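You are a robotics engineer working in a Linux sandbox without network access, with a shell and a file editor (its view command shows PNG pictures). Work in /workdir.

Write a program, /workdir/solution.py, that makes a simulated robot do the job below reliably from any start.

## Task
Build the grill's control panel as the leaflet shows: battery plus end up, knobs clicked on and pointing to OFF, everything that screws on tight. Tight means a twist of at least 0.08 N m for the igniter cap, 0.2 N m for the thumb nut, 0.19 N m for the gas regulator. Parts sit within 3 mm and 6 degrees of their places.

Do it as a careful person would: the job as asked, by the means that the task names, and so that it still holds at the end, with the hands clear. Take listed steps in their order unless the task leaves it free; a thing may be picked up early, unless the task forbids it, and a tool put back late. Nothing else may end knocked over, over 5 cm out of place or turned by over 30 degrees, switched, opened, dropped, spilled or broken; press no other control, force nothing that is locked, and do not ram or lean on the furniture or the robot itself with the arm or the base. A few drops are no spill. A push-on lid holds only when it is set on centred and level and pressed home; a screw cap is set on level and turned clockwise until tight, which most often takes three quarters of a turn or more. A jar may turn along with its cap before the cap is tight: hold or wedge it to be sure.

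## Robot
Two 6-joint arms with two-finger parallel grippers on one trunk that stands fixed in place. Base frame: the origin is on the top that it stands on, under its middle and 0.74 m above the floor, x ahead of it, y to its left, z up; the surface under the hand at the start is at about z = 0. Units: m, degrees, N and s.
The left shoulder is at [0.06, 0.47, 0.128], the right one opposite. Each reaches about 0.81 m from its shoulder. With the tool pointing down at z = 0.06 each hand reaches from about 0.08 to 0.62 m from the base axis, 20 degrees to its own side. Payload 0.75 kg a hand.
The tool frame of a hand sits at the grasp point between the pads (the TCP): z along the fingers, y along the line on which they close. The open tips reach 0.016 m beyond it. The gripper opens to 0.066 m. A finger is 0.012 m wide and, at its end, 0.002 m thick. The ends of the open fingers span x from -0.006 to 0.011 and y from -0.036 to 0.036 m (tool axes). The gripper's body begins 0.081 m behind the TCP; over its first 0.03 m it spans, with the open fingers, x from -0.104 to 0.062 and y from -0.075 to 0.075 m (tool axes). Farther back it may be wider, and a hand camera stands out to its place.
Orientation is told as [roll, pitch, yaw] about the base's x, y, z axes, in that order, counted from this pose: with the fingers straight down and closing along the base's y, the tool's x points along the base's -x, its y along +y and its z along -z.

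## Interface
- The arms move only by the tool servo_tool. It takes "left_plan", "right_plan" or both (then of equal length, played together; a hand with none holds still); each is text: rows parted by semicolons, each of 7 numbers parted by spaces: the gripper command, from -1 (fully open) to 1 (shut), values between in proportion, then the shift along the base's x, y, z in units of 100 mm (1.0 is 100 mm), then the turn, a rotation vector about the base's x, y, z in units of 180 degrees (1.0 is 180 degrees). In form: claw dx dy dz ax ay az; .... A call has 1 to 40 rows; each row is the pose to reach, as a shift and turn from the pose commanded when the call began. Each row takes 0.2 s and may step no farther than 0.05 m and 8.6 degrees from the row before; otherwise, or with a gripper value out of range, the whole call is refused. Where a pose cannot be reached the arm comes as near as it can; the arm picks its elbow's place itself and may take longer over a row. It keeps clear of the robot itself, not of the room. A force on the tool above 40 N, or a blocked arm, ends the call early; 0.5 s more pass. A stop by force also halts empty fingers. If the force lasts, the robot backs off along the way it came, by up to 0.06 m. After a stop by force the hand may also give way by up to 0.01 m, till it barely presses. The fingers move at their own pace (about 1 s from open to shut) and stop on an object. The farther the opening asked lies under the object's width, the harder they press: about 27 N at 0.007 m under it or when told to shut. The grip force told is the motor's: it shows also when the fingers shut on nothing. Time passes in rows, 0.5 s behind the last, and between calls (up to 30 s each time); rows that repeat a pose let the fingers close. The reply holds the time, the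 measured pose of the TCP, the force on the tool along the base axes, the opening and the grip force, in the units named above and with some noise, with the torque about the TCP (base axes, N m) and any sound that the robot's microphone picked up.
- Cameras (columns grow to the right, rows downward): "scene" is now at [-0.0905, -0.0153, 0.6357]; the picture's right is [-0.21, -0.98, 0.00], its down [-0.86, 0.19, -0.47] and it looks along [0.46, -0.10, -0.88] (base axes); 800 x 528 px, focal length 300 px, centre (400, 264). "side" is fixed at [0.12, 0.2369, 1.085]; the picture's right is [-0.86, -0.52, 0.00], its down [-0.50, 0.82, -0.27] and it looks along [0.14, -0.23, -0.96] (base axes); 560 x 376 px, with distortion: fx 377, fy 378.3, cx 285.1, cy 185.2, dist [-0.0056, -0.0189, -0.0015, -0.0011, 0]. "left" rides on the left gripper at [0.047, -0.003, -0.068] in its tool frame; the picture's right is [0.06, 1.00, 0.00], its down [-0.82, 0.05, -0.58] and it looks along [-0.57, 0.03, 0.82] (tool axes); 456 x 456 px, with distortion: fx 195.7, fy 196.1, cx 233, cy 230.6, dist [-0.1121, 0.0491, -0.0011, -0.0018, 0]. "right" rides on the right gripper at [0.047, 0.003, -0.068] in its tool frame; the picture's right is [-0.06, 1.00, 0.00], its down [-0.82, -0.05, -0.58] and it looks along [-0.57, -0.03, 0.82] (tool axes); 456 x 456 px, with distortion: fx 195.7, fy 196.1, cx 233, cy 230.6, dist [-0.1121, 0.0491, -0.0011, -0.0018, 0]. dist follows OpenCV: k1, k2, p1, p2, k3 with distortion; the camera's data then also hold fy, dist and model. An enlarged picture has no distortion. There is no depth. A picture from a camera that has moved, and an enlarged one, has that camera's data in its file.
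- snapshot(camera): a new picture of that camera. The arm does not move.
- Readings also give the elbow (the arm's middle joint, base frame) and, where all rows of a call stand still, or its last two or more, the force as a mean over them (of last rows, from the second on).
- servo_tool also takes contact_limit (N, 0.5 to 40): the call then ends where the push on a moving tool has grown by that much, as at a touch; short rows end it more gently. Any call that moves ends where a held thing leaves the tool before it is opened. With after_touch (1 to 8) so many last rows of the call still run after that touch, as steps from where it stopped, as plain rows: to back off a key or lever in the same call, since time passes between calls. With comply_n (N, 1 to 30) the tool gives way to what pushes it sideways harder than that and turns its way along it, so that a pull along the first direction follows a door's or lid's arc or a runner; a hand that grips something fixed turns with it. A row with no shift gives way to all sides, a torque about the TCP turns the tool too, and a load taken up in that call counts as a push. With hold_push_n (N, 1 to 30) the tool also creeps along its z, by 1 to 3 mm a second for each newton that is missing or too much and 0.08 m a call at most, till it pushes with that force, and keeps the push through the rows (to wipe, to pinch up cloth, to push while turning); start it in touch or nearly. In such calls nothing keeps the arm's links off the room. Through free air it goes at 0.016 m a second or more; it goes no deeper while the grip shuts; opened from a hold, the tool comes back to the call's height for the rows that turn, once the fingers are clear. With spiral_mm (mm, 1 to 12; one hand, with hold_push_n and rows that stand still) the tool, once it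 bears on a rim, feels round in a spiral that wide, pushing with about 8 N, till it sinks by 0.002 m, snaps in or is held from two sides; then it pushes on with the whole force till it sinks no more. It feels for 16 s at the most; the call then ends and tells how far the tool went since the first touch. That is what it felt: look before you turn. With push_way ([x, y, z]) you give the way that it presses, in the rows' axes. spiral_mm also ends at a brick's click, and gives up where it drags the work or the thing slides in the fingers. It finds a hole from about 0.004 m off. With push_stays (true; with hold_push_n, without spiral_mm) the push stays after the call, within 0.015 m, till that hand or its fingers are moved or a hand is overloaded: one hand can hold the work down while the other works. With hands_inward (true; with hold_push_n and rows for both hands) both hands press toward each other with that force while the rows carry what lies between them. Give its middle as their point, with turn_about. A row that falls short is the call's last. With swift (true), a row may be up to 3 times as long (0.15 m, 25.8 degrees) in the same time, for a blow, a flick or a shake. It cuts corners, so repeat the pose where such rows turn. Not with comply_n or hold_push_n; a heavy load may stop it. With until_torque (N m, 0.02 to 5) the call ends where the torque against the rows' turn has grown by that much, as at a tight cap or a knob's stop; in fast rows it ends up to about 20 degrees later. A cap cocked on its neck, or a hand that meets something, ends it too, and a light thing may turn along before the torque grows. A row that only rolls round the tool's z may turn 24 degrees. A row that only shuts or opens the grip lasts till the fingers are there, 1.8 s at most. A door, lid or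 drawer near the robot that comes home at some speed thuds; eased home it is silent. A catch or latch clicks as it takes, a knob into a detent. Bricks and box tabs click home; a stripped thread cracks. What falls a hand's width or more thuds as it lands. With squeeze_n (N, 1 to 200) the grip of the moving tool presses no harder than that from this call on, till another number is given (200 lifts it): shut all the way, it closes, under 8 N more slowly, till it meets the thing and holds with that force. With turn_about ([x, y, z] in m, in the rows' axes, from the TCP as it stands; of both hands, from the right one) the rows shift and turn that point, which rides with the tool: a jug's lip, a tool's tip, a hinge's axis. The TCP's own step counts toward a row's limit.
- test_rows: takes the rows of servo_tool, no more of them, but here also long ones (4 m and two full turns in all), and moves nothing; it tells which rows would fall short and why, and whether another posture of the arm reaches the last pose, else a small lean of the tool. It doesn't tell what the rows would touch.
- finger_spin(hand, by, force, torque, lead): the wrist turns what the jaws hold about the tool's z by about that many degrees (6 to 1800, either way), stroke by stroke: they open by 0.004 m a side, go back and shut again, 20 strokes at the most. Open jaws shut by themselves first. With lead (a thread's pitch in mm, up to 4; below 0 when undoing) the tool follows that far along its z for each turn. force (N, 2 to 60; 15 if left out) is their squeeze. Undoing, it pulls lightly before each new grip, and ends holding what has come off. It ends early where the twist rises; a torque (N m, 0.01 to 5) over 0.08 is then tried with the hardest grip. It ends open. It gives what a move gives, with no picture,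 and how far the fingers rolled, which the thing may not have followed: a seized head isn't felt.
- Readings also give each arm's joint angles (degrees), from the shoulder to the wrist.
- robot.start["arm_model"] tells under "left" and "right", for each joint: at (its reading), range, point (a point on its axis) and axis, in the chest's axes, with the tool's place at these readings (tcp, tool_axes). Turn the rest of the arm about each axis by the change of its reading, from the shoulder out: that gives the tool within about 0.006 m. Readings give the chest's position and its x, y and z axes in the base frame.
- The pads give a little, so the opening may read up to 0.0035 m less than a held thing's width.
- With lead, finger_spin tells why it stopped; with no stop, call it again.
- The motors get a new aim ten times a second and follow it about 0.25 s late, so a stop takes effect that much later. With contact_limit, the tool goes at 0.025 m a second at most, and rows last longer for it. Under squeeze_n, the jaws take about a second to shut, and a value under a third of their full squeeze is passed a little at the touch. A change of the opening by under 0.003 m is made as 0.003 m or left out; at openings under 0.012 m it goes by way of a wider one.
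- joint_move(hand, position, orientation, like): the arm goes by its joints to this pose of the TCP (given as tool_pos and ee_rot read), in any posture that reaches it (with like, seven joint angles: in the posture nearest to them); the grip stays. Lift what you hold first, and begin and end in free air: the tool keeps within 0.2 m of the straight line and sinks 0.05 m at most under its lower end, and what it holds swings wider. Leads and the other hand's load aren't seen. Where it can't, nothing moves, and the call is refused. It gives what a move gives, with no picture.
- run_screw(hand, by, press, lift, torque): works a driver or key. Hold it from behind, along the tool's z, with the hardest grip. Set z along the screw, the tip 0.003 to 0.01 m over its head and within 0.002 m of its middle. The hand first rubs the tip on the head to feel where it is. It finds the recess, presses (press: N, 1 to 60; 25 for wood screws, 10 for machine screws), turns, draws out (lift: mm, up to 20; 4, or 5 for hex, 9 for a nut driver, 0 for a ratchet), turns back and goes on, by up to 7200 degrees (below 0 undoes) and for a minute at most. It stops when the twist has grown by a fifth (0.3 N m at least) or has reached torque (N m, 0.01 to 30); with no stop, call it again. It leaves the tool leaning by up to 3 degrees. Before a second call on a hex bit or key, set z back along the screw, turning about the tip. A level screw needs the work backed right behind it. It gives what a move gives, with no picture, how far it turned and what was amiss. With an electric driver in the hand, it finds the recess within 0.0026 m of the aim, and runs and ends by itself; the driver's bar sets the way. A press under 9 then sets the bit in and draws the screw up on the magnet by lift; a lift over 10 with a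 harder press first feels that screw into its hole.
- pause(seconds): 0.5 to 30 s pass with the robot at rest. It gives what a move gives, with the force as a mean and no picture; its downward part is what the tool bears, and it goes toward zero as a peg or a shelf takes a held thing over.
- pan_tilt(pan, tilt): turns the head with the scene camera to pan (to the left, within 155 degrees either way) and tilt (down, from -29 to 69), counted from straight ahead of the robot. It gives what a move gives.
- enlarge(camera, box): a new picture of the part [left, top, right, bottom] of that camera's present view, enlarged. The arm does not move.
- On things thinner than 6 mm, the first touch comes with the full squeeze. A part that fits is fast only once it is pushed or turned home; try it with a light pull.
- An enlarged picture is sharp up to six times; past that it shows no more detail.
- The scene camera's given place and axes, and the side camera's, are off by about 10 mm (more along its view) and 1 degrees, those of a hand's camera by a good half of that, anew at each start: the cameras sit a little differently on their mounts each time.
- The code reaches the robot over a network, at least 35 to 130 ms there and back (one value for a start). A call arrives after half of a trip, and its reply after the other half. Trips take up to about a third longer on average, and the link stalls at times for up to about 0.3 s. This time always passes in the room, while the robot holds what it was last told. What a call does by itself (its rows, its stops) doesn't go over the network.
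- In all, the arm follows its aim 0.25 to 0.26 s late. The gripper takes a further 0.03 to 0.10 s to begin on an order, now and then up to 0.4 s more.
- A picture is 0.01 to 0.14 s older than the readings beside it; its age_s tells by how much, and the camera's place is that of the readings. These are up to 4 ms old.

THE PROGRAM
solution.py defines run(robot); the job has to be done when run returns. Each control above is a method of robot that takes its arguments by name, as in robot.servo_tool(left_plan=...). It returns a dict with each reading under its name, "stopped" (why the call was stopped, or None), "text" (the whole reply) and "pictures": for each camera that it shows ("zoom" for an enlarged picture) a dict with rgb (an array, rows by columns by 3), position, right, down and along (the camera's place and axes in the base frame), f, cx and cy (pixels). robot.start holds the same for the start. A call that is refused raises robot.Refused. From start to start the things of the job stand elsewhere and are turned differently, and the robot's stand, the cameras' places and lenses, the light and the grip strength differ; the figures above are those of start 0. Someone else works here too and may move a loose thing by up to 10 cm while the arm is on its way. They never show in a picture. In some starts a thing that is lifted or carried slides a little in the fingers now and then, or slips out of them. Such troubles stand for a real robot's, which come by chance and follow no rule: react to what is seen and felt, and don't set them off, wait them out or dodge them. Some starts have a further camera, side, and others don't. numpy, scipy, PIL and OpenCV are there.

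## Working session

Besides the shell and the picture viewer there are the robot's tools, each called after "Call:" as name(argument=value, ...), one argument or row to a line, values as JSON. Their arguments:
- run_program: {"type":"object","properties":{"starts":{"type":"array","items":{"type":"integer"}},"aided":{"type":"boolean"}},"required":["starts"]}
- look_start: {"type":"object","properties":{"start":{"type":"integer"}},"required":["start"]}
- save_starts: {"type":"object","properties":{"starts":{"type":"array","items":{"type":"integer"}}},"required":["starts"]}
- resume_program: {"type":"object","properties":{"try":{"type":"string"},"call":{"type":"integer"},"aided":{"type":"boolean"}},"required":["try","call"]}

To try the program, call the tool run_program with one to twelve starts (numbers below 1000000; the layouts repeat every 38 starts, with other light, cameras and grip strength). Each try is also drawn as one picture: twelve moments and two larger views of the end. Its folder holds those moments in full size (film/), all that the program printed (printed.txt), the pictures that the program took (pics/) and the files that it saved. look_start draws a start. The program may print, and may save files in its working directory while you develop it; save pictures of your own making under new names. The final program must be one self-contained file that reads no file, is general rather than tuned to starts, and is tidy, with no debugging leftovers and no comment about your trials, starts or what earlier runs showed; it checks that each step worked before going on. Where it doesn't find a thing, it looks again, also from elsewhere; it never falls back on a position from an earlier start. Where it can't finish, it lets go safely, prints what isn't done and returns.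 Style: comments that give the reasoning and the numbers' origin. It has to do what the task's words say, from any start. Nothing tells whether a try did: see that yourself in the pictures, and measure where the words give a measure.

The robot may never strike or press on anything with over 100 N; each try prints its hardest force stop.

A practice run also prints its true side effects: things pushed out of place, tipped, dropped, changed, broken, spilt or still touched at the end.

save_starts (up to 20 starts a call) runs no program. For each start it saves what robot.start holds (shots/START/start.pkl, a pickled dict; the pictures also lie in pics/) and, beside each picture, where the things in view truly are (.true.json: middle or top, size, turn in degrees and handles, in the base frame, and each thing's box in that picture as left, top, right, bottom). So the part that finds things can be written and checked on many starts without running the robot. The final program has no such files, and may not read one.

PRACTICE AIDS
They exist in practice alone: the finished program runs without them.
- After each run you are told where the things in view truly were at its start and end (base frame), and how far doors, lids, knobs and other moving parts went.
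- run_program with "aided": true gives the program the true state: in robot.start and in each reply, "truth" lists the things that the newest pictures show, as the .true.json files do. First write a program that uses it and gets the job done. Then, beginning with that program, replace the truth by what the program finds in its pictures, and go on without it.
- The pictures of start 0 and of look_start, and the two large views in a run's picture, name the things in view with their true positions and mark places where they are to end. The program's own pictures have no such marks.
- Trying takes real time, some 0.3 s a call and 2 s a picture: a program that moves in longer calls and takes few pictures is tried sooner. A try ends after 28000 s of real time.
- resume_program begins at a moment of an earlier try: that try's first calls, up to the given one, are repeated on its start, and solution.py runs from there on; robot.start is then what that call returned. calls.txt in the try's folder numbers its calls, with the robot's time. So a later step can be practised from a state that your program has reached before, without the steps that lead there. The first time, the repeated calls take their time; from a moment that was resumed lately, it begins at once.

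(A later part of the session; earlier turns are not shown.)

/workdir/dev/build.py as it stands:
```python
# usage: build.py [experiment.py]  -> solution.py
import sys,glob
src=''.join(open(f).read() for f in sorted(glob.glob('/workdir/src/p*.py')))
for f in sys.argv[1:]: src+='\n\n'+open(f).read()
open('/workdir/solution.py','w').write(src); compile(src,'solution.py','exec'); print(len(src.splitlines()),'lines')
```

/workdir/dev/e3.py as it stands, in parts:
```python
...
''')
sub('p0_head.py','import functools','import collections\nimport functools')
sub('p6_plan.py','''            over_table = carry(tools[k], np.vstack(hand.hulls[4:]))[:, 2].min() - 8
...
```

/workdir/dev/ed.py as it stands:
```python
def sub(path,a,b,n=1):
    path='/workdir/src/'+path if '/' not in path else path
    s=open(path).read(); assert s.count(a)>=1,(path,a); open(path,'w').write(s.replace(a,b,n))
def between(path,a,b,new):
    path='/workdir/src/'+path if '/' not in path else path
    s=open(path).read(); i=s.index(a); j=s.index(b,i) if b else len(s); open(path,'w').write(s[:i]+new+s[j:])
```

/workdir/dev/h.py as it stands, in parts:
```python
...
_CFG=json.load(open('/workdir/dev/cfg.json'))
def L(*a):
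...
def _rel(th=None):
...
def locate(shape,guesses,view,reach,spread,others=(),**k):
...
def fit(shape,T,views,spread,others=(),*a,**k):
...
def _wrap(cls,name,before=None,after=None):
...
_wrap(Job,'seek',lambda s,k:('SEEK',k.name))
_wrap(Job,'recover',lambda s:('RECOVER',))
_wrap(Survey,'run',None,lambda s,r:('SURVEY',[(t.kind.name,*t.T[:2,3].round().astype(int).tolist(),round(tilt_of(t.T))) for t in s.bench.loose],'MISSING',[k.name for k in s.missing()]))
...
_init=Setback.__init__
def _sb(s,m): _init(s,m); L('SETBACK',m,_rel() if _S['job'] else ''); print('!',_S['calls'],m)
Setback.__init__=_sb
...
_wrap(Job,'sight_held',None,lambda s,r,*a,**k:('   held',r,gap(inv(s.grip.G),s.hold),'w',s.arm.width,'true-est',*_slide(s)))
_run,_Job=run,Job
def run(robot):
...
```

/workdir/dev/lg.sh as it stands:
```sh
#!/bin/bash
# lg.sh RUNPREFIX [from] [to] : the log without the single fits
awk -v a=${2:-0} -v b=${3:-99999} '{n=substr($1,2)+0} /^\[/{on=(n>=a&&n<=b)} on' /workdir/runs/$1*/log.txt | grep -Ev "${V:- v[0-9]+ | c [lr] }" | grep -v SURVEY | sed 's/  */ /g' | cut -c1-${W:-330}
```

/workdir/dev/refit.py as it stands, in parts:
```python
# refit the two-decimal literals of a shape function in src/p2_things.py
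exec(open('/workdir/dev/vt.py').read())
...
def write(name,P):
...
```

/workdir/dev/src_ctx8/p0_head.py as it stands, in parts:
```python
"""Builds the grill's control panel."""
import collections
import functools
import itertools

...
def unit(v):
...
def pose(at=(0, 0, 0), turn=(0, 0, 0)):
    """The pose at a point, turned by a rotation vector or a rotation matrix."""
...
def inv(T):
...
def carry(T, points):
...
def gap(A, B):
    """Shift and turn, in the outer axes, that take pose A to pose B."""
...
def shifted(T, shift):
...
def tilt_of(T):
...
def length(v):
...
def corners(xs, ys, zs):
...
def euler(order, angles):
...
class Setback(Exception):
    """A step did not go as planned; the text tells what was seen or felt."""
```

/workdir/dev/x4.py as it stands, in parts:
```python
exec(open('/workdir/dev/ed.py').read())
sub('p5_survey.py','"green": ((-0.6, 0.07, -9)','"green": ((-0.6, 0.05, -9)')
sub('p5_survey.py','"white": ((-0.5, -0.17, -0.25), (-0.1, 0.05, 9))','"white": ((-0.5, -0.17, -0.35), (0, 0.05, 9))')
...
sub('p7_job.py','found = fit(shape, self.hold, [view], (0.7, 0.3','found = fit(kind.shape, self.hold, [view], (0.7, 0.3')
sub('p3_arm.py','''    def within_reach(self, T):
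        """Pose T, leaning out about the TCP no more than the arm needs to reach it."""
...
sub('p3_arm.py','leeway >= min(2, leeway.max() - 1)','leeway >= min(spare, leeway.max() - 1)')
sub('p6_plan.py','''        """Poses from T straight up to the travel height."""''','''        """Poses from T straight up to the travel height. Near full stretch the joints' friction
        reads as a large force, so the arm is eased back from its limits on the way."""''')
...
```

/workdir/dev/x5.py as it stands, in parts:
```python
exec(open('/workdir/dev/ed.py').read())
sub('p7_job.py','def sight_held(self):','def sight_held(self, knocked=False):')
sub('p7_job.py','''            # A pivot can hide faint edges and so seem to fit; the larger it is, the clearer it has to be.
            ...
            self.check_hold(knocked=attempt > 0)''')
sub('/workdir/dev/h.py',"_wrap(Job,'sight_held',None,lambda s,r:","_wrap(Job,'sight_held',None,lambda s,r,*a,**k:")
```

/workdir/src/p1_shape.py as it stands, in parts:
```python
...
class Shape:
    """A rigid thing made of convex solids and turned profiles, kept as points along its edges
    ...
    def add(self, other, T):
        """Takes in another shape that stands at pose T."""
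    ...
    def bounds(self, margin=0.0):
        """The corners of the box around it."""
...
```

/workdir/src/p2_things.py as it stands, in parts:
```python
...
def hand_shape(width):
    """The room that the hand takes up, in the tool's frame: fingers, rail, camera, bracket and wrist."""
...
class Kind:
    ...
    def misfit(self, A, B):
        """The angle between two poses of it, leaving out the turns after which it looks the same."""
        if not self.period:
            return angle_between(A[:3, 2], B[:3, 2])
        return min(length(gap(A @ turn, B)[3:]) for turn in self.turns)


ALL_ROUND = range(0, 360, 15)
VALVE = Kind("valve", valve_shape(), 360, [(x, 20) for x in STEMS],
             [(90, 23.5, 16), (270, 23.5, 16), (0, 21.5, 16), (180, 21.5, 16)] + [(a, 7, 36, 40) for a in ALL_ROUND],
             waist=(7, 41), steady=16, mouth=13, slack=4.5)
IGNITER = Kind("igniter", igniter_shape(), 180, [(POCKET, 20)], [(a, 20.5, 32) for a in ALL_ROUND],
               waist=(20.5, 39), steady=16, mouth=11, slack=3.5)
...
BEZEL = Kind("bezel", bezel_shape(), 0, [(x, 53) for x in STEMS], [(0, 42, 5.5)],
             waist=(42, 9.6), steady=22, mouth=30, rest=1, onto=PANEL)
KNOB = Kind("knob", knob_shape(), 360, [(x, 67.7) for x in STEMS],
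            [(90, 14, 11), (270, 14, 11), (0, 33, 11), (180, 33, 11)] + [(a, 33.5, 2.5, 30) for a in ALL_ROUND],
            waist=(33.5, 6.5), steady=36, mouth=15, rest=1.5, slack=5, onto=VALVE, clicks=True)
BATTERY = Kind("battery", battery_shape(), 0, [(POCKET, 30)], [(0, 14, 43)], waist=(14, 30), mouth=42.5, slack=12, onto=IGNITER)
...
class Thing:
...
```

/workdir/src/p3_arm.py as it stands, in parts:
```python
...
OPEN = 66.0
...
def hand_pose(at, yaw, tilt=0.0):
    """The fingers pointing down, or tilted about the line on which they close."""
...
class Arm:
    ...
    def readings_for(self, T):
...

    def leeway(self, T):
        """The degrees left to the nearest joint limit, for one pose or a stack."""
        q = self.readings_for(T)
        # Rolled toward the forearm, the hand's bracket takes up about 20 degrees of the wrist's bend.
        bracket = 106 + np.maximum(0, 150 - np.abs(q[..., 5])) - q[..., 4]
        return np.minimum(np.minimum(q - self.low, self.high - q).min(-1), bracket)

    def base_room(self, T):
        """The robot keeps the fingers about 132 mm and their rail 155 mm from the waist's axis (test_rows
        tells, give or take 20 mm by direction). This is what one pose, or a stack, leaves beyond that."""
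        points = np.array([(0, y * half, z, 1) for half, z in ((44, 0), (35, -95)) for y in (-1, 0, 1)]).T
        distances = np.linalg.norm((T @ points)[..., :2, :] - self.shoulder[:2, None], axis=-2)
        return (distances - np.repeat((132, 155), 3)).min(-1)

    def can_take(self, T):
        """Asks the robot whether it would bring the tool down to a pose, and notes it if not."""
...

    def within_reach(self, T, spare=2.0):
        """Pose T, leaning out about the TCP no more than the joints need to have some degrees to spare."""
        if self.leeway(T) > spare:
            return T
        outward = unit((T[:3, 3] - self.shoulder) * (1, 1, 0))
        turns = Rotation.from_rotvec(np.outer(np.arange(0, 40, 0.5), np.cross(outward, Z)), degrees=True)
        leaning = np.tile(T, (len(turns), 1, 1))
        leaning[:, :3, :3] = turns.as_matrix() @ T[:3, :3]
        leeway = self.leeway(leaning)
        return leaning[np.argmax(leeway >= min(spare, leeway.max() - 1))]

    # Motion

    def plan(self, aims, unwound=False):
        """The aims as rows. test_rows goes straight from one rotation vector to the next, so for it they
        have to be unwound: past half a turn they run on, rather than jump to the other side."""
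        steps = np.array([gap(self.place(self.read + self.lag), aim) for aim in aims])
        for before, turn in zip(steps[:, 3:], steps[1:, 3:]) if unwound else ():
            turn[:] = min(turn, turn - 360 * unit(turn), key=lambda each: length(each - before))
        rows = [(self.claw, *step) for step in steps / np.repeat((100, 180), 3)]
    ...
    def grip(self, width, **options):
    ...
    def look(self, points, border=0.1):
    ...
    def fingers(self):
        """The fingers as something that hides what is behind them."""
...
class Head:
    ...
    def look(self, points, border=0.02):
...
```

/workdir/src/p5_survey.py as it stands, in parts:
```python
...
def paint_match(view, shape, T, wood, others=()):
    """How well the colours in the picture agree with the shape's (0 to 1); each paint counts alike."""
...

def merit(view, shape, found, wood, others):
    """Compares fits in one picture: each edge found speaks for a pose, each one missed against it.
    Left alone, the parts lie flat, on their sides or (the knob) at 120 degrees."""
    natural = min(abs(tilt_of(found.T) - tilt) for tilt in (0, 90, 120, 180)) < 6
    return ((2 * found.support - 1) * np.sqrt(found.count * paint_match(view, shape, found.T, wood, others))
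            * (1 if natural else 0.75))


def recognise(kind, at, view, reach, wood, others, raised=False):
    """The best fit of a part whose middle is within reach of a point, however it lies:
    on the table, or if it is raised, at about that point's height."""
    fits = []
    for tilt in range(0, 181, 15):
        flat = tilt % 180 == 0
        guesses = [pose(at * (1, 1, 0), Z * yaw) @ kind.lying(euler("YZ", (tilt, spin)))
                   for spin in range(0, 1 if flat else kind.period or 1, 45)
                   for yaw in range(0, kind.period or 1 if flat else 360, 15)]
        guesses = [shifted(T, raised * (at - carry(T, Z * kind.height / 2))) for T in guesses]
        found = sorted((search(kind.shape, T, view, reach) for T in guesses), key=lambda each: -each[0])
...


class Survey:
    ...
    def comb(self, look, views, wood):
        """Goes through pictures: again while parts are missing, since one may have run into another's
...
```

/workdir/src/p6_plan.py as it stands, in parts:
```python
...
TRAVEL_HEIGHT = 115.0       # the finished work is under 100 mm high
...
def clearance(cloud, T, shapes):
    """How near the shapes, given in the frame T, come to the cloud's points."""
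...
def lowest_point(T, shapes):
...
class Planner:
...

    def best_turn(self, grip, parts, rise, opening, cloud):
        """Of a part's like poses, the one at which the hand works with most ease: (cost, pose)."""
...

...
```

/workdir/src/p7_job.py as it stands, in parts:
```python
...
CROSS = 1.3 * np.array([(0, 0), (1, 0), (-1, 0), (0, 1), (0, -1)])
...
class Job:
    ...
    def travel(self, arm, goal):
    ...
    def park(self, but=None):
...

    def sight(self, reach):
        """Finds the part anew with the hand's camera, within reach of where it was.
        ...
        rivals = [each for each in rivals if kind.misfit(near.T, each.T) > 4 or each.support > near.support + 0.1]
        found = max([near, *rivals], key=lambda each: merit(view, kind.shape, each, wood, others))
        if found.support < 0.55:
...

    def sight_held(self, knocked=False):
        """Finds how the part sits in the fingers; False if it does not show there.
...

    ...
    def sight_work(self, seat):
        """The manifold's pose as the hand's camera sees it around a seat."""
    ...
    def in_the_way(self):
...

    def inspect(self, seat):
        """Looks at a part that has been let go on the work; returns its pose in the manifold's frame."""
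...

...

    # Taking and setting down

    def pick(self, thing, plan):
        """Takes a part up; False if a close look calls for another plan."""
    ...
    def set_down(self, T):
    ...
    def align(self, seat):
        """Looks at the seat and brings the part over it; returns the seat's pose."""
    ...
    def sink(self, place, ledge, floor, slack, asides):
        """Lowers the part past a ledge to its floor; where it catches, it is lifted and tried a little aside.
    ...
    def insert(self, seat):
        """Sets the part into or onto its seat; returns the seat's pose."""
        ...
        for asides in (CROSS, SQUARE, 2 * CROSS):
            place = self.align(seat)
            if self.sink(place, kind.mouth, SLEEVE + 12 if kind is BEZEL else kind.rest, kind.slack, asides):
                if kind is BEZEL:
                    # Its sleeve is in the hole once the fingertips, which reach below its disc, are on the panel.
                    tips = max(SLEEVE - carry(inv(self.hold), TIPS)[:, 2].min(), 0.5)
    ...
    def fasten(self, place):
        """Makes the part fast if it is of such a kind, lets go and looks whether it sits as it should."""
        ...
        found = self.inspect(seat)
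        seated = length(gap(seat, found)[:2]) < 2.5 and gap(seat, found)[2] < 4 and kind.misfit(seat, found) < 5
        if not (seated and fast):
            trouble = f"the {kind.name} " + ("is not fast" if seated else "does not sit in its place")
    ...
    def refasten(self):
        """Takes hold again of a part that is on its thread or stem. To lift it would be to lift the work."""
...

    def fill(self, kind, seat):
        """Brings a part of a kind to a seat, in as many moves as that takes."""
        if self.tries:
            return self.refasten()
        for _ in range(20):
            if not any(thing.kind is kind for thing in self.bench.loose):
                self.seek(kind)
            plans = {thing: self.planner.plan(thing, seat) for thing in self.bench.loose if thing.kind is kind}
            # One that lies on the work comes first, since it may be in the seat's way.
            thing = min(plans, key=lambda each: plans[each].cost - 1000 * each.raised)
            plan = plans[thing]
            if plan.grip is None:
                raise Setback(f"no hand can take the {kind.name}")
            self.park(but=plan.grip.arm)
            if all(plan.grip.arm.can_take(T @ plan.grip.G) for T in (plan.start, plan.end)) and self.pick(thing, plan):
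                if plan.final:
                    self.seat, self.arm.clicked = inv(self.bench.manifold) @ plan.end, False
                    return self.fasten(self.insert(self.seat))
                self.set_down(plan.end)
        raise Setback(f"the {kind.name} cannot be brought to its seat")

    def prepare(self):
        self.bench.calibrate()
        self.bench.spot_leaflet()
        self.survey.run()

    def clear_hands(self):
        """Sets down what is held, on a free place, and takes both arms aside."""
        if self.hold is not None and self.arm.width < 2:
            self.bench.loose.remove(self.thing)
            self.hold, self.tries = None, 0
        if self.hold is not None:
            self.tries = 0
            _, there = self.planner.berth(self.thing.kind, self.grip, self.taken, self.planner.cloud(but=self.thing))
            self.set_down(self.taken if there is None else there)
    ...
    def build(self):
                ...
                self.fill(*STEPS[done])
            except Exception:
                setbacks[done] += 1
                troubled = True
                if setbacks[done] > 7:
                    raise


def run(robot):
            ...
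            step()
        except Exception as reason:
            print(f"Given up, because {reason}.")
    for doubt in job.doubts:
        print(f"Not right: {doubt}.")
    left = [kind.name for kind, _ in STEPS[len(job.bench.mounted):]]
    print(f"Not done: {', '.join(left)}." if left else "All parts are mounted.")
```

```bash
cd /workdir && cp -r src dev/src_ctx9 && python3 - <<'E'
import sys; sys.path.insert(0,'dev')
from ed import *
# leaning relieves only the middle joints
between('p3_arm.py','    def leeway(self, T):','    def base_room','''    def leeway(self, T, joints=slice(6)):
        """The degrees left to the nearest joint limit, for one pose or a stack."""
        q = self.readings_for(T)
        # Rolled toward the forearm, the hand's bracket takes up about 20 degrees of the wrist's bend.
        bracket = 106 + np.maximum(0, 150 - np.abs(q[..., 5])) - q[..., 4]
        return np.minimum(np.minimum(q - self.low, self.high - q)[..., joints].min(-1), bracket)

''')
between('p3_arm.py','    def within_reach(','    # Motion','''    def within_reach(self, T, spare=2.0):
        """Pose T, leaning out about the TCP no more than the joints need to have some degrees to spare.
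        The waist and the hand's roll gain nothing by that, so they don't count."""
        if self.leeway(T, slice(1, 5)) > spare:
            return T
        outward = unit((T[:3, 3] - self.shoulder) * (1, 1, 0))
        turns = Rotation.from_rotvec(np.outer(np.arange(0, 40, 0.5), np.cross(outward, Z)), degrees=True)
        leaning = np.tile(T, (len(turns), 1, 1))
        leaning[:, :3, :3] = turns.as_matrix() @ T[:3, :3]
        leeway = self.leeway(leaning, slice(1, 5))
        return leaning[np.argmax(leeway >= min(spare, leeway.max() - 1))]

''')
sub('p2_things.py','''        return min(length(gap(A @ turn, B)[3:]) for turn in self.turns)
''','''        return min(length(gap(A @ turn, B)[3:]) for turn in self.turns)

    def sits(self, seat, T):
        """Whether pose T is in a seat, a little inside the task's 3 mm and 6 degrees. A picture tells heights
        less well, but a part that is not in hangs at least 5 mm too high."""
        return length(gap(seat, T)[:2]) < 2.5 and gap(seat, T)[2] < 4 and self.misfit(seat, T) < 5
''')
between('p5_survey.py','def merit(','def recognise(','''def merit(view, kind, found, wood, others):
    """Compares fits in one picture: each edge found speaks for a pose, each one missed against it.
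    On the table, the parts lie flat, on their sides or (the knob) at 120 degrees."""
    natural = Thing(kind, found.T).raised or min(abs(tilt_of(found.T) - tilt) for tilt in (0, 90, 120, 180)) < 6
    return ((2 * found.support - 1) * np.sqrt(found.count * paint_match(view, kind.shape, found.T, wood, others))
            * (1 if natural else 0.75))


''')
sub('p5_survey.py','merit(view, kind.shape, each, wood, others)','merit(view, kind, each, wood, others)')
between('p7_job.py','    def sight(self, reach):','    def sight_held(','''    def sight(self, reach, anew=False):
        """Finds the part with the hand's camera, within reach of where it was; anew, with no regard to how it lay.
        False if it turns out to lie another way than was thought."""
        thing, kind, arm = self.thing, self.thing.kind, self.arm
        view = arm.look(carry(thing.T, kind.shape.bounds(reach)), border=0.03)
        others = self.survey.others(but=thing)
        # The table fixes its height and lean; the work doesn't.
        spread = (8, 8, 3, 4, 4, 6) if thing.raised else (8, 8, 2, 0.7, 0.7, 6)
        near = locate(kind.shape, [thing.T], view, reach, spread, others)
        rivals = []
        if kind.steady and not kind.period:
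            # A disc on its head looks much like one on its foot.
            rivals.append(locate(kind.shape, [thing.T @ pose(Z * kind.height, X * 180)], view, reach, spread, others))
        wood = self.survey.wood(view)
        doubtful = not thing.sure and (near.support < 0.7 or tilt_of(near.T) > 4)
        if kind.waist and (anew or doubtful or near.support < 0.55):
            rivals.append(recognise(kind, thing.middle, view, max(reach, 20), wood, others, thing.raised))
        rivals = [each for each in rivals if kind.misfit(near.T, each.T) > 4 or each.support > near.support + 0.1]
        found = max([near, *rivals], key=lambda each: merit(view, kind, each, wood, others))
        if found.support < 0.55:
            self.bench.loose.remove(thing)
            raise Setback(f"the {kind.name} is not where it was")
        thing.T, thing.sure = found.T, True
        return found is near

''')
between('p7_job.py','    def inspect(self, seat):','    # Taking and setting down','''    def sight_pocket(self, seat, place):
        """A pocket's pose from close by, where the camera's faults are the same for it as for the part over it."""
        box = self.thing.kind.shape.bounds(8)
        view = self.arm.look(np.vstack([carry(place, box), carry(self.arm.tool @ self.hold, box)]), border=0.03)
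        around = Shape().add(self.bench.work, inv(seat))
        found = fit(around, place, [view], (1.5, 1.5, 1, 0.2, 0.2, 0.3), self.in_the_way(), (8, 5, 3, 2))
        return found.T if found.support > 0.6 else place

    def inspect(self, seat):
        """Looks at a part that has been let go on the work; returns its pose in the manifold's frame."""
        arm, thing, kind = self.arm, self.thing, self.thing.kind
        work = self.sight_work(seat)
        place = work @ seat
        view = arm.look(carry(place, kind.shape.bounds(15)), border=0.03)
        others = [arm.fingers(), (self.bench.work, work, 0.5)]
        # The seat's own edges lie close by and would draw a fit to them, so it is begun all over the play.
        fits = [fit(kind.shape, shifted(place, 0.7 * np.r_[aside, 0]), [view], (0.7, 0.7, 1, 0.5, 0.5, 1), others,
                    (5, 3, 2), place) for aside in CROSS]
        # On the seat's axis its height shows well; a part that hangs askew fits only when let lean.
        fits += [fit(kind.shape, shifted(place, Z * up), [view], (0.7, 0.7, 2, lean, lean, 4), others)
                 for up, lean in [(0, 0.5), (5, 0.5), (10, 0.5), (4, 5), (10, 5)]]
        if max(each.support for each in fits) < 0.7:
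            leaning = [place @ pose(Z * 8, euler("Z", yaw) @ X * lean) for yaw in range(0, 360, 45) for lean in (12, 24)]
            fits.append(locate(kind.shape, leaning, view, 8, (3, 3, 3, 6, 6, 4), others, tries=8))
        found = max(fits, key=lambda each: each.support + 0.06 * kind.sits(place, each.T))
        if found.support < 0.5:
            thing.sure = False
            raise Setback(f"the {kind.name} does not show in its seat")
        thing.T = found.T
        return inv(work) @ found.T

    def look_out(self, arm, T):
        """Brings an open hand to a pose to look from; False if it cannot go there."""
        T = arm.within_reach(T)
        if arm.leeway(T) < 1 or clearance(self.planner.cloud(), T, [hand_shape(round(OPEN))]) < 12 or not arm.can_take(T):
            return False
        self.park(but=arm)
        self.arm = arm
        arm.grip(OPEN)
        self.travel(arm, T)
        return True

    def examine(self, thing):
        """Looks from above how a part lies, from another side each time."""
        sides = list(itertools.product(self.bench.arms, range(0, 360, 30)))
        for k in self.bench.random.permutation(len(sides)):
            arm, yaw = sides[k]
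            if self.look_out(arm, hand_pose(thing.middle * (1, 1, 0) + Z * (TRAVEL_HEIGHT + 16), yaw)):
                self.thing = thing
                self.sight(30, anew=True)
                return

    def seek(self, kind):
        """Looks for a part with the hands' cameras: on the work if it was lost there, and all over the table,
        first around the place where it was lost or else behind the arms' bases, where the head does not see."""
        lost = self.thing if self.thing is not None and self.thing.kind is kind else None
        for _ in range(3 if lost and lost.raised else 0):
            self.bench.loose.append(lost)
            with contextlib.suppress(Setback):
                return self.examine(lost)
        likely = [lost.middle] if lost else [arm.shoulder * (1, 1.4, 0) + X * 150 for arm in self.bench.arms]
        lookouts = [(arm, hand_pose(arm.shoulder * (1, 1, 0) + euler("Z", waist) @ (reach, 0, 150), waist))
                    for arm in self.bench.arms for waist in np.linspace(arm.low[0] + 4, arm.high[0] - 4, 5)
                    for reach in (220, 380, 530)]
        for arm, T in sorted(lookouts, key=lambda each: min(length(each[1][:3, 3] - at) for at in likely)):
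            if self.look_out(arm, T):
                views = [arm.look(carry(arm.tool, corners((-100, 90), span, [150])), border=0)
                         for span in ((-190, 10), (-10, 190))]
                self.survey.comb(arm.look, views, np.mean([self.survey.wood(view) for view in views], axis=0))
                if any(thing.kind is kind for thing in self.bench.loose):
                    return
        raise Setback(f"no {kind.name} is to be seen")

''')
sub('p0_head.py','import collections\n','import collections\nimport contextlib\n')
sub('p7_job.py','''            place = self.align(seat)
            if self.sink(''','''            place = self.align(seat)
            if kind in (VALVE, IGNITER):
                place = self.sight_pocket(seat, place)
            if self.sink(''')
sub('p7_job.py','''        seated = length(gap(seat, found)[:2]) < 2.5 and gap(seat, found)[2] < 4 and kind.misfit(seat, found) < 5
''','''        seated = kind.sits(seat, found)
''')
between('p7_job.py','    def fill(self, kind, seat):','    def prepare(','''    def fill(self, kind, seat):
        """Brings a part of a kind to a seat, in as many moves as that takes."""
        if self.tries:
            return self.refasten()
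        looks = 0
        for _ in range(20):
            if not any(thing.kind is kind for thing in self.bench.loose):
                self.seek(kind)
            plans = {thing: self.planner.plan(thing, seat) for thing in self.bench.loose if thing.kind is kind}
            # One that lies on the work comes first, since it may be in the seat's way.
            thing = min(plans, key=lambda each: (not each.raised, plans[each].cost))
            plan = plans[thing]
            if plan.grip is None:
                # It may lie otherwise than it seemed.
                looks += 1
                if looks > 2:
                    raise Setback(f"no hand can take the {kind.name}")
                self.examine(thing)
                continue
            self.park(but=plan.grip.arm)
            if all(plan.grip.arm.can_take(T @ plan.grip.G) for T in (plan.start, plan.end)) and self.pick(thing, plan):
                if plan.final:
                    self.seat, self.arm.clicked = inv(self.bench.manifold) @ plan.end, False
                    return self.fasten(self.insert(self.seat))
                self.set_down(plan.end)
        raise Setback(f"the {kind.name} cannot be brought to its seat")

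''')
sub('p7_job.py','''        if self.hold is not None and self.arm.width < 2:
            self.bench.loose.remove(self.thing)
            self.hold, self.tries = None, 0
''','''        if self.hold is not None and self.arm.width < 2:
            # It has slipped out, and is to be looked for below the hand.
            self.bench.loose.remove(self.thing)
            self.thing.T = self.planner.landing(self.thing.kind.shape, self.arm.tool @ self.hold)
            self.hold, self.tries = None, 0
''')
sub('p6_plan.py','''    def best_turn(self''','''    def landing(self, shape, T):
        """Where a thing that falls straight down from pose T first meets something."""
        cloud = self.cloud()
        while lowest_point(T, [shape]) > 2 and clearance(cloud, T, [shape]) > 0:
            T = shifted(T, -2 * Z)
        return T

    def best_turn(self''')
sub('p7_job.py','''            except Exception:
                setbacks[done] += 1
                troubled = True
                if setbacks[done] > 7:
                    raise
''','''            except Exception as reason:
                setbacks[done] += 1
                troubled = True
                if setbacks[done] > 7:
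                    raise
                print(f"Trying again, because {reason}.")
''')
sub('/workdir/dev/h.py',"; print('!',_S['calls'],m)","")
sub('/workdir/dev/h.py',"_wrap(Job,'recover',","_wrap(Job,'examine',lambda s,t:('EXAMINE',t.kind.name,t.middle),lambda s,r,t:(' examined',t.middle,float(tilt_of(t.T)),_rel()))\n_wrap(Job,'sight_pocket',None,lambda s,r,seat,p:(' pocket',gap(p,r)))\n_wrap(Job,'recover',")
E
python3 dev/build.py dev/h.py; python3 dev/t66.py | head -7
```

```text
2214 lines
[ -61.02   48.34   37.37  -11.26   78.93 -151.76] [ 85.25 337.36  93.18] [-75.28 -26.87 143.86  -2.69  77.69  -9.96]
[ 85.25 337.36  93.18] [-75.28 -26.87 143.86  -2.69  77.69  -9.96] 24.1 -1.1
[ 85.25 337.36 105.18] [-75.28 -28.17 142.21  -2.66  80.64 -10.1 ] 23.5 -1.1
[ 85.25 337.36 117.18] [-75.28 -29.3  140.49  -2.65  83.49 -10.24] 24.8 -1.1
[ 85.25 337.36 129.18] [-75.28 -30.27 138.69  -2.63  86.26 -10.36] 30.0 -1.1
[ 85.25 337.36 133.18] [-75.28 -30.56 138.07  -2.63  87.16 -10.41] 30.0 -1.1
[ -61.08   45.74   37.95  -11.31   79.17 -150.78] [320.98 -83.73 133.62] 30.0 117
```

```bash
cd /workdir && python3 - <<'E'
import sys; sys.path.insert(0,'dev')
from ed import *
sub('p7_job.py','''            self.bench.loose.append(lost)
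''','''            self.bench.loose = [lost] + [thing for thing in self.bench.loose if thing is not lost]
''')
sub('p7_job.py','''        if found.support < 0.55:
            self.bench.loose.remove(thing)
''','''        mounted = [self.bench.manifold @ each.T for each in self.bench.mounted if each.kind is kind]
        if found.support < 0.55 or any(length(gap(T, found.T)[:3]) < 20 for T in mounted):
            self.bench.loose.remove(thing)
''')
s=open('dev/h.py').read()
s=s.replace("_run,_Job=run,Job","""_sink=Job.sink; _botched=set()
def _bsink(s,place,ledge,floor,slack,asides):
    n=len(s.bench.mounted)
    if n in _CFG.get('botch',()) and n not in _botched:
        _botched.add(n); r=np.random.default_rng(int(abs(place[0,3])*1000)); a=r.uniform(0,6.3); d=r.uniform(3,4.5)*(1.5 if s.thing.kind in(BEZEL,BATTERY,KNOB) else 1)
        L('BOTCH',s.thing.kind.name,d*np.cos(a),d*np.sin(a)); _sink(s,place,ledge,floor,slack,[(d*np.cos(a),d*np.sin(a))]); return True
    return _sink(s,place,ledge,floor,slack,asides)
Job.sink=_bsink
_run,_Job=run,Job""")
open('dev/h.py','w').write(s)
E
python3 dev/build.py dev/h.py; echo '{"steps":5,"botch":[0,1,2,3,4]}' > dev/cfg.json
```

```text
2223 lines
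```

Call:
run_program(
  starts=[78,80,82,84],
  aided=true,
)

```text
start 78: the program ran to its end; ended at 1581 s after 1649 calls; force stops 0; side effects: none; picture: runs/044_start78/film.png
truly, at the start (base frame, m): gas manifold middle [0.325, -0.086, 0.036], turned -91.0 degrees; gas valve middle [0.078, 0.336, 0.031], turned 116.0 degrees; knob bezel middle [0.096, -0.022, 0.007], turned 15.0 degrees; gas valve middle [0.161, 0.149, 0.031], turned 119.0 degrees; knob bezel middle [0.232, 0.199, 0.007], turned -96.0 degrees; gas valve middle [0.523, 0.285, 0.031], turned 3.0 degrees; knob bezel middle [0.446, 0.171, 0.007], turned 143.0 degrees; spark igniter middle [0.297, 0.41, 0.026], turned -59.0 degrees; igniter battery middle [0.216, -0.348, 0.025], turned -132.0 degrees; front panel middle [0.473, -0.079, 0.007], turned -90.0 degrees; burner knob middle [0.215, -0.115, 0.013], turned 35.0 degrees; burner knob middle [0.149, -0.203, 0.013], turned -117.0 degrees; burner knob middle [0.284, -0.453, 0.013], turned 72.0 degrees; thumb nut middle [0.093, -0.254, 0.008], turned 114.0 degrees; thumb nut middle [0.202, 0.007, 0.008], turned 78.0 degrees; igniter cap middle [0.461, -0.408, 0.015], turned -48.0 degrees
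truly, at the end (base frame, m): gas manifold middle [0.325, -0.086, 0.036], turned -91.0 degrees; gas valve middle [0.338, -0.153, 0.051], turned -91.0 degrees; knob bezel middle [0.096, -0.022, 0.007], turned 15.0 degrees; gas valve middle [0.339, -0.091, 0.051], turned -91.0 degrees; knob bezel middle [0.232, 0.199, 0.007], turned -96.0 degrees; gas valve middle [0.34, -0.03, 0.051], turned -91.0 degrees; knob bezel middle [0.446, 0.171, 0.007], turned 143.0 degrees; spark igniter middle [0.324, -0.218, 0.046], turned -91.0 degrees; igniter battery middle [0.216, -0.348, 0.025], turned -132.0 degrees; front panel middle [0.336, -0.119, 0.059], turned -91.0 degrees; burner knob middle [0.215, -0.115, 0.013], turned 35.0 degrees; burner knob middle [0.149, -0.203, 0.013], turned -117.0 degrees; burner knob middle [0.284, -0.453, 0.013], turned 72.0 degrees; thumb nut middle [0.093, -0.254, 0.008], turned 114.0 degrees; thumb nut middle [0.202, 0.007, 0.008], turned 78.0 degrees; igniter cap middle [0.461, -0.408, 0.015], turned -48.0 degrees
Trying again, because the valve does not sit in its place.
Trying again, because the valve does not sit in its place.
Trying again, because the valve does not sit in its place.
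Trying again, because the manifold is not where it was.
Trying again, because the fingers did not close on the panel as expected.
Trying again, because the panel is not where it was.
Trying again, because no hand can take the panel.
Trying again, because no hand can take the panel.
Trying again, because no hand can take the panel.
Trying again, because no hand can take the panel.
Given up, because no hand can take the panel.
Not done: panel.
mounted 4 cpu 641 wall 1602

start 80: the program ran to its end; ended at 193 s after 167 calls; force stops 8, the hardest at 46 N; side effects: none; picture: runs/044_start80/film.png
truly, at the start (base frame, m): gas manifold middle [0.292, 0.135, 0.036], turned -90.0 degrees; gas valve middle [0.491, 0.391, 0.031], turned 4.0 degrees; knob bezel middle [0.178, 0.236, 0.007], turned 101.0 degrees; gas valve middle [0.278, 0.497, 0.031], turned -79.0 degrees; knob bezel middle [0.161, 0.142, 0.007], turned 154.0 degrees; gas valve middle [0.43, 0.568, 0.031], turned 7.0 degrees; knob bezel middle [0.015, 0.158, 0.007], turned 92.0 degrees; spark igniter middle [0.244, 0.411, 0.026], turned -46.0 degrees; igniter battery middle [0.171, -0.008, 0.025], turned -39.0 degrees; front panel middle [0.452, 0.188, 0.007], turned -85.0 degrees; burner knob middle [0.389, -0.195, 0.013], turned -119.0 degrees; burner knob middle [0.109, 0.021, 0.013], turned 152.0 degrees; burner knob middle [0.145, -0.188, 0.013], turned -4.0 degrees; thumb nut middle [0.159, 0.292, 0.008], turned -73.0 degrees; thumb nut middle [0.075, -0.222, 0.008], turned -159.0 degrees; igniter cap middle [0.172, -0.055, 0.015], turned -10.0 degrees
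truly, at the end (base frame, m): gas manifold middle [0.292, 0.135, 0.036], turned -90.0 degrees; gas valve middle [0.491, 0.391, 0.031], turned 4.0 degrees; knob bezel middle [0.178, 0.236, 0.007], turned 101.0 degrees; gas valve middle [0.375, 0.423, 0.031], turned -114.0 degrees; knob bezel middle [0.161, 0.142, 0.007], turned 154.0 degrees; gas valve middle [0.299, 0.191, 0.051], turned -91.0 degrees; knob bezel middle [0.015, 0.158, 0.007], turned 92.0 degrees; spark igniter middle [0.244, 0.411, 0.026], turned -46.0 degrees; igniter battery middle [0.171, -0.008, 0.025], turned -39.0 degrees; front panel middle [0.452, 0.188, 0.007], turned -85.0 degrees; burner knob middle [0.389, -0.195, 0.013], turned -119.0 degrees; burner knob middle [0.109, 0.021, 0.013], turned 152.0 degrees; burner knob middle [0.145, -0.188, 0.013], turned -4.0 degrees; thumb nut middle [0.159, 0.292, 0.008], turned -73.0 degrees; thumb nut middle [0.075, -0.222, 0.008], turned -159.0 degrees; igniter cap middle [0.172, -0.055, 0.015], turned -10.0 degrees
Trying again, because the left arm fell short: stopped in row 7 (left hand): the held thing left the tool; the commanded pose is now the measured one.
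Trying again, because the left arm fell short: stopped in row 5 (left hand): the force on the tool passed its limit at 40 N (the readings are from after the stop); the commanded pose is now the measured one.
Trying again, because the left arm fell short: stopped in row 3 (left hand): the force on the tool passed its limit at 46 N (the readings are from after the stop); the commanded pose is now the measured one.
Trying again, because the left arm fell short: stopped in row 3 (left hand): the force on the tool passed its limit at 42 N (the readings are from after the stop); the commanded pose is now the measured one.
Trying again, because the left arm fell short: stopped in row 3 (left hand): the force on the tool passed its limit at 46 N (the readings are from after the stop); the commanded pose is now the measured one.
Trying again, because the left arm fell short: stopped in row 2 (left hand): the force on the tool passed its limit at 40 N (the readings are from after the stop); the commanded pose is now the measured one.
Trying again, because the left arm fell short: stopped in row 5 (left hand): the force on the tool passed its limit at 40 N (the readings are from after the stop); the commanded pose is now the measured one.
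Given up, because the left arm fell short: stopped in row 2 (left hand): the force on the tool passed its limit at 40 N (the readings are from after the stop); the commanded pose is now the measured one.
Given up, because the left arm fell short: stopped in row 3 (left hand): the force on the tool passed its limit at 44 N (the readings are from after the stop); the commanded pose is now the measured one.
Not done: valve, valve, igniter, panel.
mounted 1 cpu 33 wall 148

start 82: the program ran to its end; ended at 662 s after 538 calls; force stops 0; side effects: none; picture: runs/044_start82/film.png
truly, at the start (base frame, m): gas manifold middle [0.29, -0.005, 0.036], turned -90.0 degrees; gas valve middle [0.206, 0.434, 0.031], turned -73.0 degrees; knob bezel middle [0.296, 0.383, 0.007], turned 20.0 degrees; gas valve middle [0.331, 0.253, 0.031], turned -71.0 degrees; knob bezel middle [0.188, 0.063, 0.007], turned 165.0 degrees; gas valve middle [0.503, 0.224, 0.031], turned 128.0 degrees; knob bezel middle [0.173, -0.072, 0.007], turned 175.0 degrees; spark igniter middle [0.09, 0.169, 0.026], turned -75.0 degrees; igniter battery middle [0.089, 0.02, 0.025], turned 95.0 degrees; front panel middle [0.438, -0.002, 0.007], turned 107.0 degrees; burner knob middle [0.042, -0.22, 0.013], turned -51.0 degrees; burner knob middle [0.325, -0.394, 0.013], turned 15.0 degrees; burner knob middle [0.215, -0.255, 0.013], turned -74.0 degrees; thumb nut middle [0.419, -0.341, 0.008], turned 44.0 degrees; thumb nut middle [0.041, 0.1, 0.008], turned 145.0 degrees; igniter cap middle [0.154, -0.25, 0.015], turned 17.0 degrees
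truly, at the end (base frame, m): gas manifold middle [0.29, -0.005, 0.036], turned -90.0 degrees; gas valve middle [0.298, -0.072, 0.051], turned -90.0 degrees; knob bezel middle [0.296, 0.383, 0.007], turned 20.0 degrees; gas valve middle [0.298, 0.053, 0.051], turned -90.0 degrees; knob bezel middle [0.188, 0.063, 0.007], turned 165.0 degrees; gas valve middle [0.298, -0.011, 0.051], turned -90.0 degrees; knob bezel middle [0.173, -0.072, 0.007], turned 175.0 degrees; spark igniter middle [0.29, -0.137, 0.046], turned 90.0 degrees; igniter battery middle [0.089, 0.02, 0.025], turned 95.0 degrees; front panel middle [0.291, -0.039, 0.052], turned -90.0 degrees; burner knob middle [0.042, -0.22, 0.013], turned -51.0 degrees; burner knob middle [0.325, -0.394, 0.013], turned 15.0 degrees; burner knob middle [0.215, -0.255, 0.013], turned -74.0 degrees; thumb nut middle [0.419, -0.341, 0.008], turned 44.0 degrees; thumb nut middle [0.041, 0.1, 0.008], turned 145.0 degrees; igniter cap middle [0.154, -0.25, 0.015], turned 17.0 degrees
Trying again, because the valve does not sit in its place.
Trying again, because the igniter does not show in its seat.
Trying again, because the panel does not sit in its place.
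All parts are mounted.
mounted 5 cpu 94 wall 448

start 84: the program ran to its end; ended at 1012 s after 851 calls; force stops 0; side effects: none; picture: runs/044_start84/film.png
truly, at the start (base frame, m): gas manifold middle [0.348, -0.073, 0.036], turned -92.0 degrees; gas valve middle [0.179, 0.142, 0.031], turned -45.0 degrees; knob bezel middle [0.212, 0.372, 0.007], turned 147.0 degrees; gas valve middle [0.368, 0.2, 0.031], turned 138.0 degrees; knob bezel middle [0.344, 0.336, 0.007], turned -70.0 degrees; gas valve middle [0.343, 0.448, 0.031], turned -75.0 degrees; knob bezel middle [0.138, -0.018, 0.007], turned 65.0 degrees; spark igniter middle [0.104, 0.273, 0.026], turned 139.0 degrees; igniter battery middle [0.218, -0.172, 0.025], turned -73.0 degrees; front panel middle [0.464, -0.094, 0.007], turned -89.0 degrees; burner knob middle [0.241, -0.256, 0.013], turned -64.0 degrees; burner knob middle [0.26, -0.372, 0.013], turned 108.0 degrees; burner knob middle [0.338, -0.394, 0.013], turned -1.0 degrees; thumb nut middle [0.533, -0.177, 0.008], turned -171.0 degrees; thumb nut middle [0.263, -0.569, 0.008], turned 81.0 degrees; igniter cap middle [0.531, -0.337, 0.015], turned -104.0 degrees
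truly, at the end (base frame, m): gas manifold middle [0.348, -0.073, 0.036], turned -92.0 degrees; gas valve middle [0.36, -0.078, 0.051], turned -92.0 degrees; knob bezel middle [0.212, 0.372, 0.007], turned 147.0 degrees; gas valve middle [0.361, -0.016, 0.051], turned -92.0 degrees; knob bezel middle [0.344, 0.336, 0.007], turned -70.0 degrees; gas valve middle [0.358, -0.14, 0.051], turned -92.0 degrees; knob bezel middle [0.138, -0.018, 0.007], turned 65.0 degrees; spark igniter middle [0.342, -0.205, 0.047], turned 88.0 degrees; igniter battery middle [0.218, -0.172, 0.025], turned -73.0 degrees; front panel middle [0.364, -0.116, 0.07], turned -91.0 degrees; burner knob middle [0.241, -0.256, 0.013], turned -64.0 degrees; burner knob middle [0.26, -0.372, 0.013], turned 108.0 degrees; burner knob middle [0.338, -0.394, 0.013], turned -1.0 degrees; thumb nut middle [0.533, -0.177, 0.008], turned -171.0 degrees; thumb nut middle [0.263, -0.569, 0.008], turned 81.0 degrees; igniter cap middle [0.531, -0.337, 0.015], turned -104.0 degrees
Trying again, because the valve does not sit in its place.
Trying again, because the left arm stopped: stopped in row 5 (left hand): the held thing left the tool; the commanded pose is now the measured one.
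Trying again, because the valve does not show in its seat.
Trying again, because the right arm stopped: stopped in row 5 (right hand): the held thing left the tool; the commanded pose is now the measured one.
Trying again, because the panel does not sit in its place.
Trying again, because the right arm fell short: stopped in row 6 (right hand): the held thing left the tool; the commanded pose is now the measured one.
Trying again, because the panel is not where it was.
Trying again, because the manifold is not where it was.
Trying again, because the panel is not where it was.
Trying again, because the panel is not where it was.
Given up, because the panel is not where it was.
Not done: panel.
mounted 4 cpu 220 wall 796
```

```bash
cd /workdir; V=" v[0-9]+ " W=200 dev/lg.sh 044_start80 128 167
```

```text
[128] c l 4 at [268.6 500.4 39.8] cmd-read [ 6.7 0.7 3. -0.6 -1.4 -0.1] F [ 0. -0.2 -6.6] w 21.2 el 144.2
[129] held True [-0.2 0.1 -1.2 0.1 0.1 -0.1] w 21.2 true-est [-2.3 3.5 0.3] 0
[129] picked w 21.2 F 30.1 hold-nominal [-0.2 0.1 -1.2 0.1 0.1 -0.1]
[129] ALIGN [ 5. 0. 20.] q [ -55.4 17.9 100.8 -0. 61.4 -144.3]
[130] c l 13 at [296.6 170.4 133.1] cmd-read [ 2. 0.5 -0.9 -1.2 -0.3 -0.1] F [-1.2 -0.2 1.7] w 21.2 el 99.3
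[131] held True [-0.2 0.1 -1.3 0.1 0.1 0. ] w 21.2 true-est [-2.4 2.2 0.7] 1
[133] ! servo_tool {} (left hand): the held thing left the tool; the commanded pose i {}
[133] c l 7 at [295.7 135.1 92.1] cmd-read [ 0.5 1.3 -11.7 -0.8 0.2 -0.2] F [ 0.7 -1.2 -1.6] w 5.9 el 97.6
[133] SETBACK the left arm fell short: stopped in row 7 (left hand): the held thing left the tool; the commanded pose is now the measured one TRUE [ 6. 8. 51.] foot 20 yaw 0 tilt 2
[133] RECOVER
[133] SETDOWN [359.9 420. 0. ] tilt 0.2
[134] c l 13 at [363.7 427. 71.4] cmd-read [ -4.8 2.6 -25.7 -0.3 1.4 -0.4] F [-1.3 0.9 21.8] w 6.0 el 123.8
[135] held True [-15.1 -0.1 -2.7 -1.2 -20.7 6.8] w 6.0 true-est [-0.2 6.5 41.1] 4
[136] ! servo_tool {} (left hand): the force on the tool passed its limit at 40 N (th {}
[136] c l 5 at [357.1 425.3 44.3] cmd-read [ -7.9 -1.1 -35.6 -1.1 2.5 -1.1] F [-1.8 0.7 4.4] w 6.0 el 128.9
[136] SETBACK the left arm fell short: stopped in row 5 (left hand): the force on the tool passed its limit at 40 N (the readings are from after the stop); the commanded pose is now the measured one T
[136] RECOVER
[136] SETDOWN [359.9 420. 0. ] tilt 0.2
[137] c l 10 at [360.7 428.9 60.2] cmd-read [-10.3 -2.3 -38.4 -1.1 3.2 0.3] F [1. 0.3 2.3] w 6.0 el 124.8
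[138] held True [-13.9 -0.1 -7.5 -0. -20.9 -0.3] w 6.0 true-est [-3.5 3.9 20.9] 21
[139] c l 5 at [362.2 428.8 44. ] cmd-read [-19.5 -9.5 -52.6 -1.5 5.7 -2. ] F [-8.7 7.5 36.4] w 6.0 el 127.0
[140] ! servo_tool {} (left hand): the force on the tool passed its limit at 46 N (th {}
[140] c l 9 at [362. 428.6 44.2] cmd-read [-26.9 -17.1 -74.5 -1. 7.7 -3.6] F [-2.7 0.4 5.9] w 6.0 el 127.1
[140] SETBACK the left arm fell short: stopped in row 3 (left hand): the force on the tool passed its limit at 46 N (the readings are from after the stop); the commanded pose is now the measured one T
[140] RECOVER
[140] SETDOWN [359.9 420. 0. ] tilt 0.2
[141] c l 10 at [360.3 428.5 61. ] cmd-read [-28.9 -17.9 -78.1 -1.1 8.8 -0.1] F [0.8 0.4 2.2] w 6.0 el 124.9
[142] held True [-13.8 -0.1 -7.4 -0. -20.9 -0.3] w 6.0 true-est [-3. 4.5 21.6] 21
[143] c l 5 at [361.7 428.9 44.1] cmd-read [-37.6 -25. -92.4 -1.7 11.1 -4.6] F [-8.8 7.5 37.2] w 6.0 el 127.3
[144] ! servo_tool {} (left hand): the force on the tool passed its limit at 42 N (th {}
[144] c l 9 at [361.4 428.8 44.4] cmd-read [ -44.4 -32.6 -114.5 -1.6 13.3 -6.3] F [-2. 0.3 5.4] w 6.0 el 127.3
[144] SETBACK the left arm fell short: stopped in row 3 (left hand): the force on the tool passed its limit at 42 N (the readings are from after the stop); the commanded pose is now the measured one T
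[144] RECOVER
[144] SETDOWN [359.9 420. 0. ] tilt 0.2
[145] c l 10 at [359.6 428.4 59.7] cmd-read [ -45.7 -33.3 -116.8 -1.7 15.1 -0.4] F [ 1. -0.4 2.8] w 6.0 el 125.2
[146] held True [-13.9 -0.1 -7.5 -0. -20.9 -0.3] w 6.0 true-est [-1.9 4.7 21.4] 21
[147] c l 5 at [362.4 428.2 44. ] cmd-read [ -55.1 -39.8 -131. -2.3 16.6 -7.1] F [-7.9 8.3 35.7] w 6.0 el 127.0
[148] ! servo_tool {} (left hand): the force on the tool passed its limit at 46 N (th {}
[148] c l 9 at [362.3 427.9 44.2] cmd-read [ -62.8 -46.6 -152.9 -2. 18.6 -8.7] F [-3.1 0.5 4. ] w 5.9 el 127.0
[148] SETBACK the left arm fell short: stopped in row 3 (left hand): the force on the tool passed its limit at 46 N (the readings are from after the stop); the commanded pose is now the measured one T
[148] RECOVER
[148] SETDOWN [359.9 420. 0. ] tilt 0.2
[149] c l 10 at [361.2 428.2 61.3] cmd-read [ -65.7 -47.2 -156.8 -2. 21. -0.8] F [ 0.2 -0.9 2.5] w 5.8 el 124.7
[150] held True [-14. -0.1 -7.5 -0. -20.8 -0.3] w 5.8 true-est [-1.9 4.3 22. ] 21
[151] c l 5 at [360.9 429.7 43.9] cmd-read [ -73.6 -55.3 -170.9 -2.5 21.8 -9.6] F [-9. 7.5 36.7] w 6.0 el 127.2
[152] ! servo_tool {} (left hand): the force on the tool passed its limit at 40 N (th {}
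[152] c l 9 at [360.7 429.5 44.2] cmd-read [ -79.6 -64. -192.7 -2.2 23.8 -11. ] F [-2.7 0.1 4. ] w 5.9 el 127.2
[152] SETBACK the left arm fell short: stopped in row 2 (left hand): the force on the tool passed its limit at 40 N (the readings are from after the stop); the commanded pose is now the measured one T
[152] RECOVER
[152] SETDOWN [359.9 420. 0. ] tilt 0.2
[153] c l 10 at [360. 428.5 61.5] cmd-read [ -81.4 -64.8 -196.8 -2.2 26.4 -1.3] F [ 1.2 -0.1 2.3] w 6.0 el 124.8
[154] held True [-13.9 -0.1 -7.5 -0. -20.9 -0.3] w 6.0 true-est [-2.9 4.1 22.2] 19
[155] ! servo_tool {} (left hand): the force on the tool passed its limit at 40 N (th {}
[155] c l 5 at [362.1 428.1 44.3] cmd-read [ -90.5 -71.2 -211.4 -3.1 26.9 -12.5] F [-1.2 -0.1 4.4] w 6.0 el 127.2
[155] SETBACK the left arm fell short: stopped in row 5 (left hand): the force on the tool passed its limit at 40 N (the readings are from after the stop); the commanded pose is now the measured one T
[155] RECOVER
[155] SETDOWN [359.9 420. 0. ] tilt 0.2
[156] c l 10 at [359.6 429.6 59.9] cmd-read [ -91.8 -73.2 -213.9 -2.8 30. -1.2] F [ 0.4 -0.2 2.5] w 5.9 el 125.1
[157] held True [-14.1 -0.1 -7.6 -0. -20.9 -0.3] w 5.9 true-est [-1.7 3.7 21.7] 20
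[158] c l 5 at [361.5 426.8 44.1] cmd-read [-100.3 -78.5 -228.3 -3.6 29.9 -13.6] F [-12.1 7.1 36.7] w 6.0 el 127.1
[159] ! servo_tool {} (left hand): the force on the tool passed its limit at 40 N (th {}
[159] c l 8 at [361.3 426.6 44.3] cmd-read [-107. -84.2 -250.4 -3.2 31.7 -15.3] F [-1.7 -0.1 3.5] w 5.9 el 127.1
[159] SETBACK the left arm fell short: stopped in row 2 (left hand): the force on the tool passed its limit at 40 N (the readings are from after the stop); the commanded pose is now the measured one T
[159] SETDOWN [359.9 420. 0. ] tilt 0.2
[160] c l 10 at [360.5 428.8 59.3] cmd-read [-109.2 -85.4 -252.3 -2.5 35.6 -2.3] F [1.5 0.2 2. ] w 5.8 el 125.0
[161] held True [-14.1 -0.1 -7.5 0. -20.8 -0.3] w 5.8 true-est [-2.4 4.7 22.1] 21
[162] c l 5 at [362.1 429.5 44.1] cmd-read [-118.4 -93.4 -266.6 -3.4 34.9 -16.1] F [-3.8 8.3 34.9] w 6.0 el 127.0
[163] ! servo_tool {} (left hand): the force on the tool passed its limit at 44 N (th {}
[163] c l 9 at [361.9 429.2 44.3] cmd-read [-125.7 -101.7 -288.5 -3.2 36.9 -18. ] F [-1.8 0.7 3.9] w 5.9 el 127.1
[163] SETBACK the left arm fell short: stopped in row 3 (left hand): the force on the tool passed its limit at 44 N (the readings are from after the stop); the commanded pose is now the measured one T
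[164] ! servo_tool {'contact_limit': 8} (left hand): the force on the tool changed by as much as was as {}
[164] c l 6 at [365.1 429.1 44.4] cmd-read [-127.8 -102. -307.5 -3.2 37.2 -18.7] F [-1.4 0.6 3.3] w 5.9 el 127.1
[165] c l 2 at [364.8 429.2 44.5] cmd-read [-126.7 -102.1 -306.5 -3.2 37. -18.4] F [1.7 0. 0.9] w 5.8 el 127.1
[166] c l 1 at [364.6 429.4 44.5] cmd-read [-126.5 -102.3 -306.5 -3.3 37.1 -17.9] F [ 1.1 0.6 -1.7] w 31.8 el 127.0
[167] c l 7 at [366.1 429.9 100. ] cmd-read [-124.4 -101.5 -301.2 -2.9 36.2 -17.3] F [ 0.8 -0.9 -5. ] w 31.8 el 121.8
```

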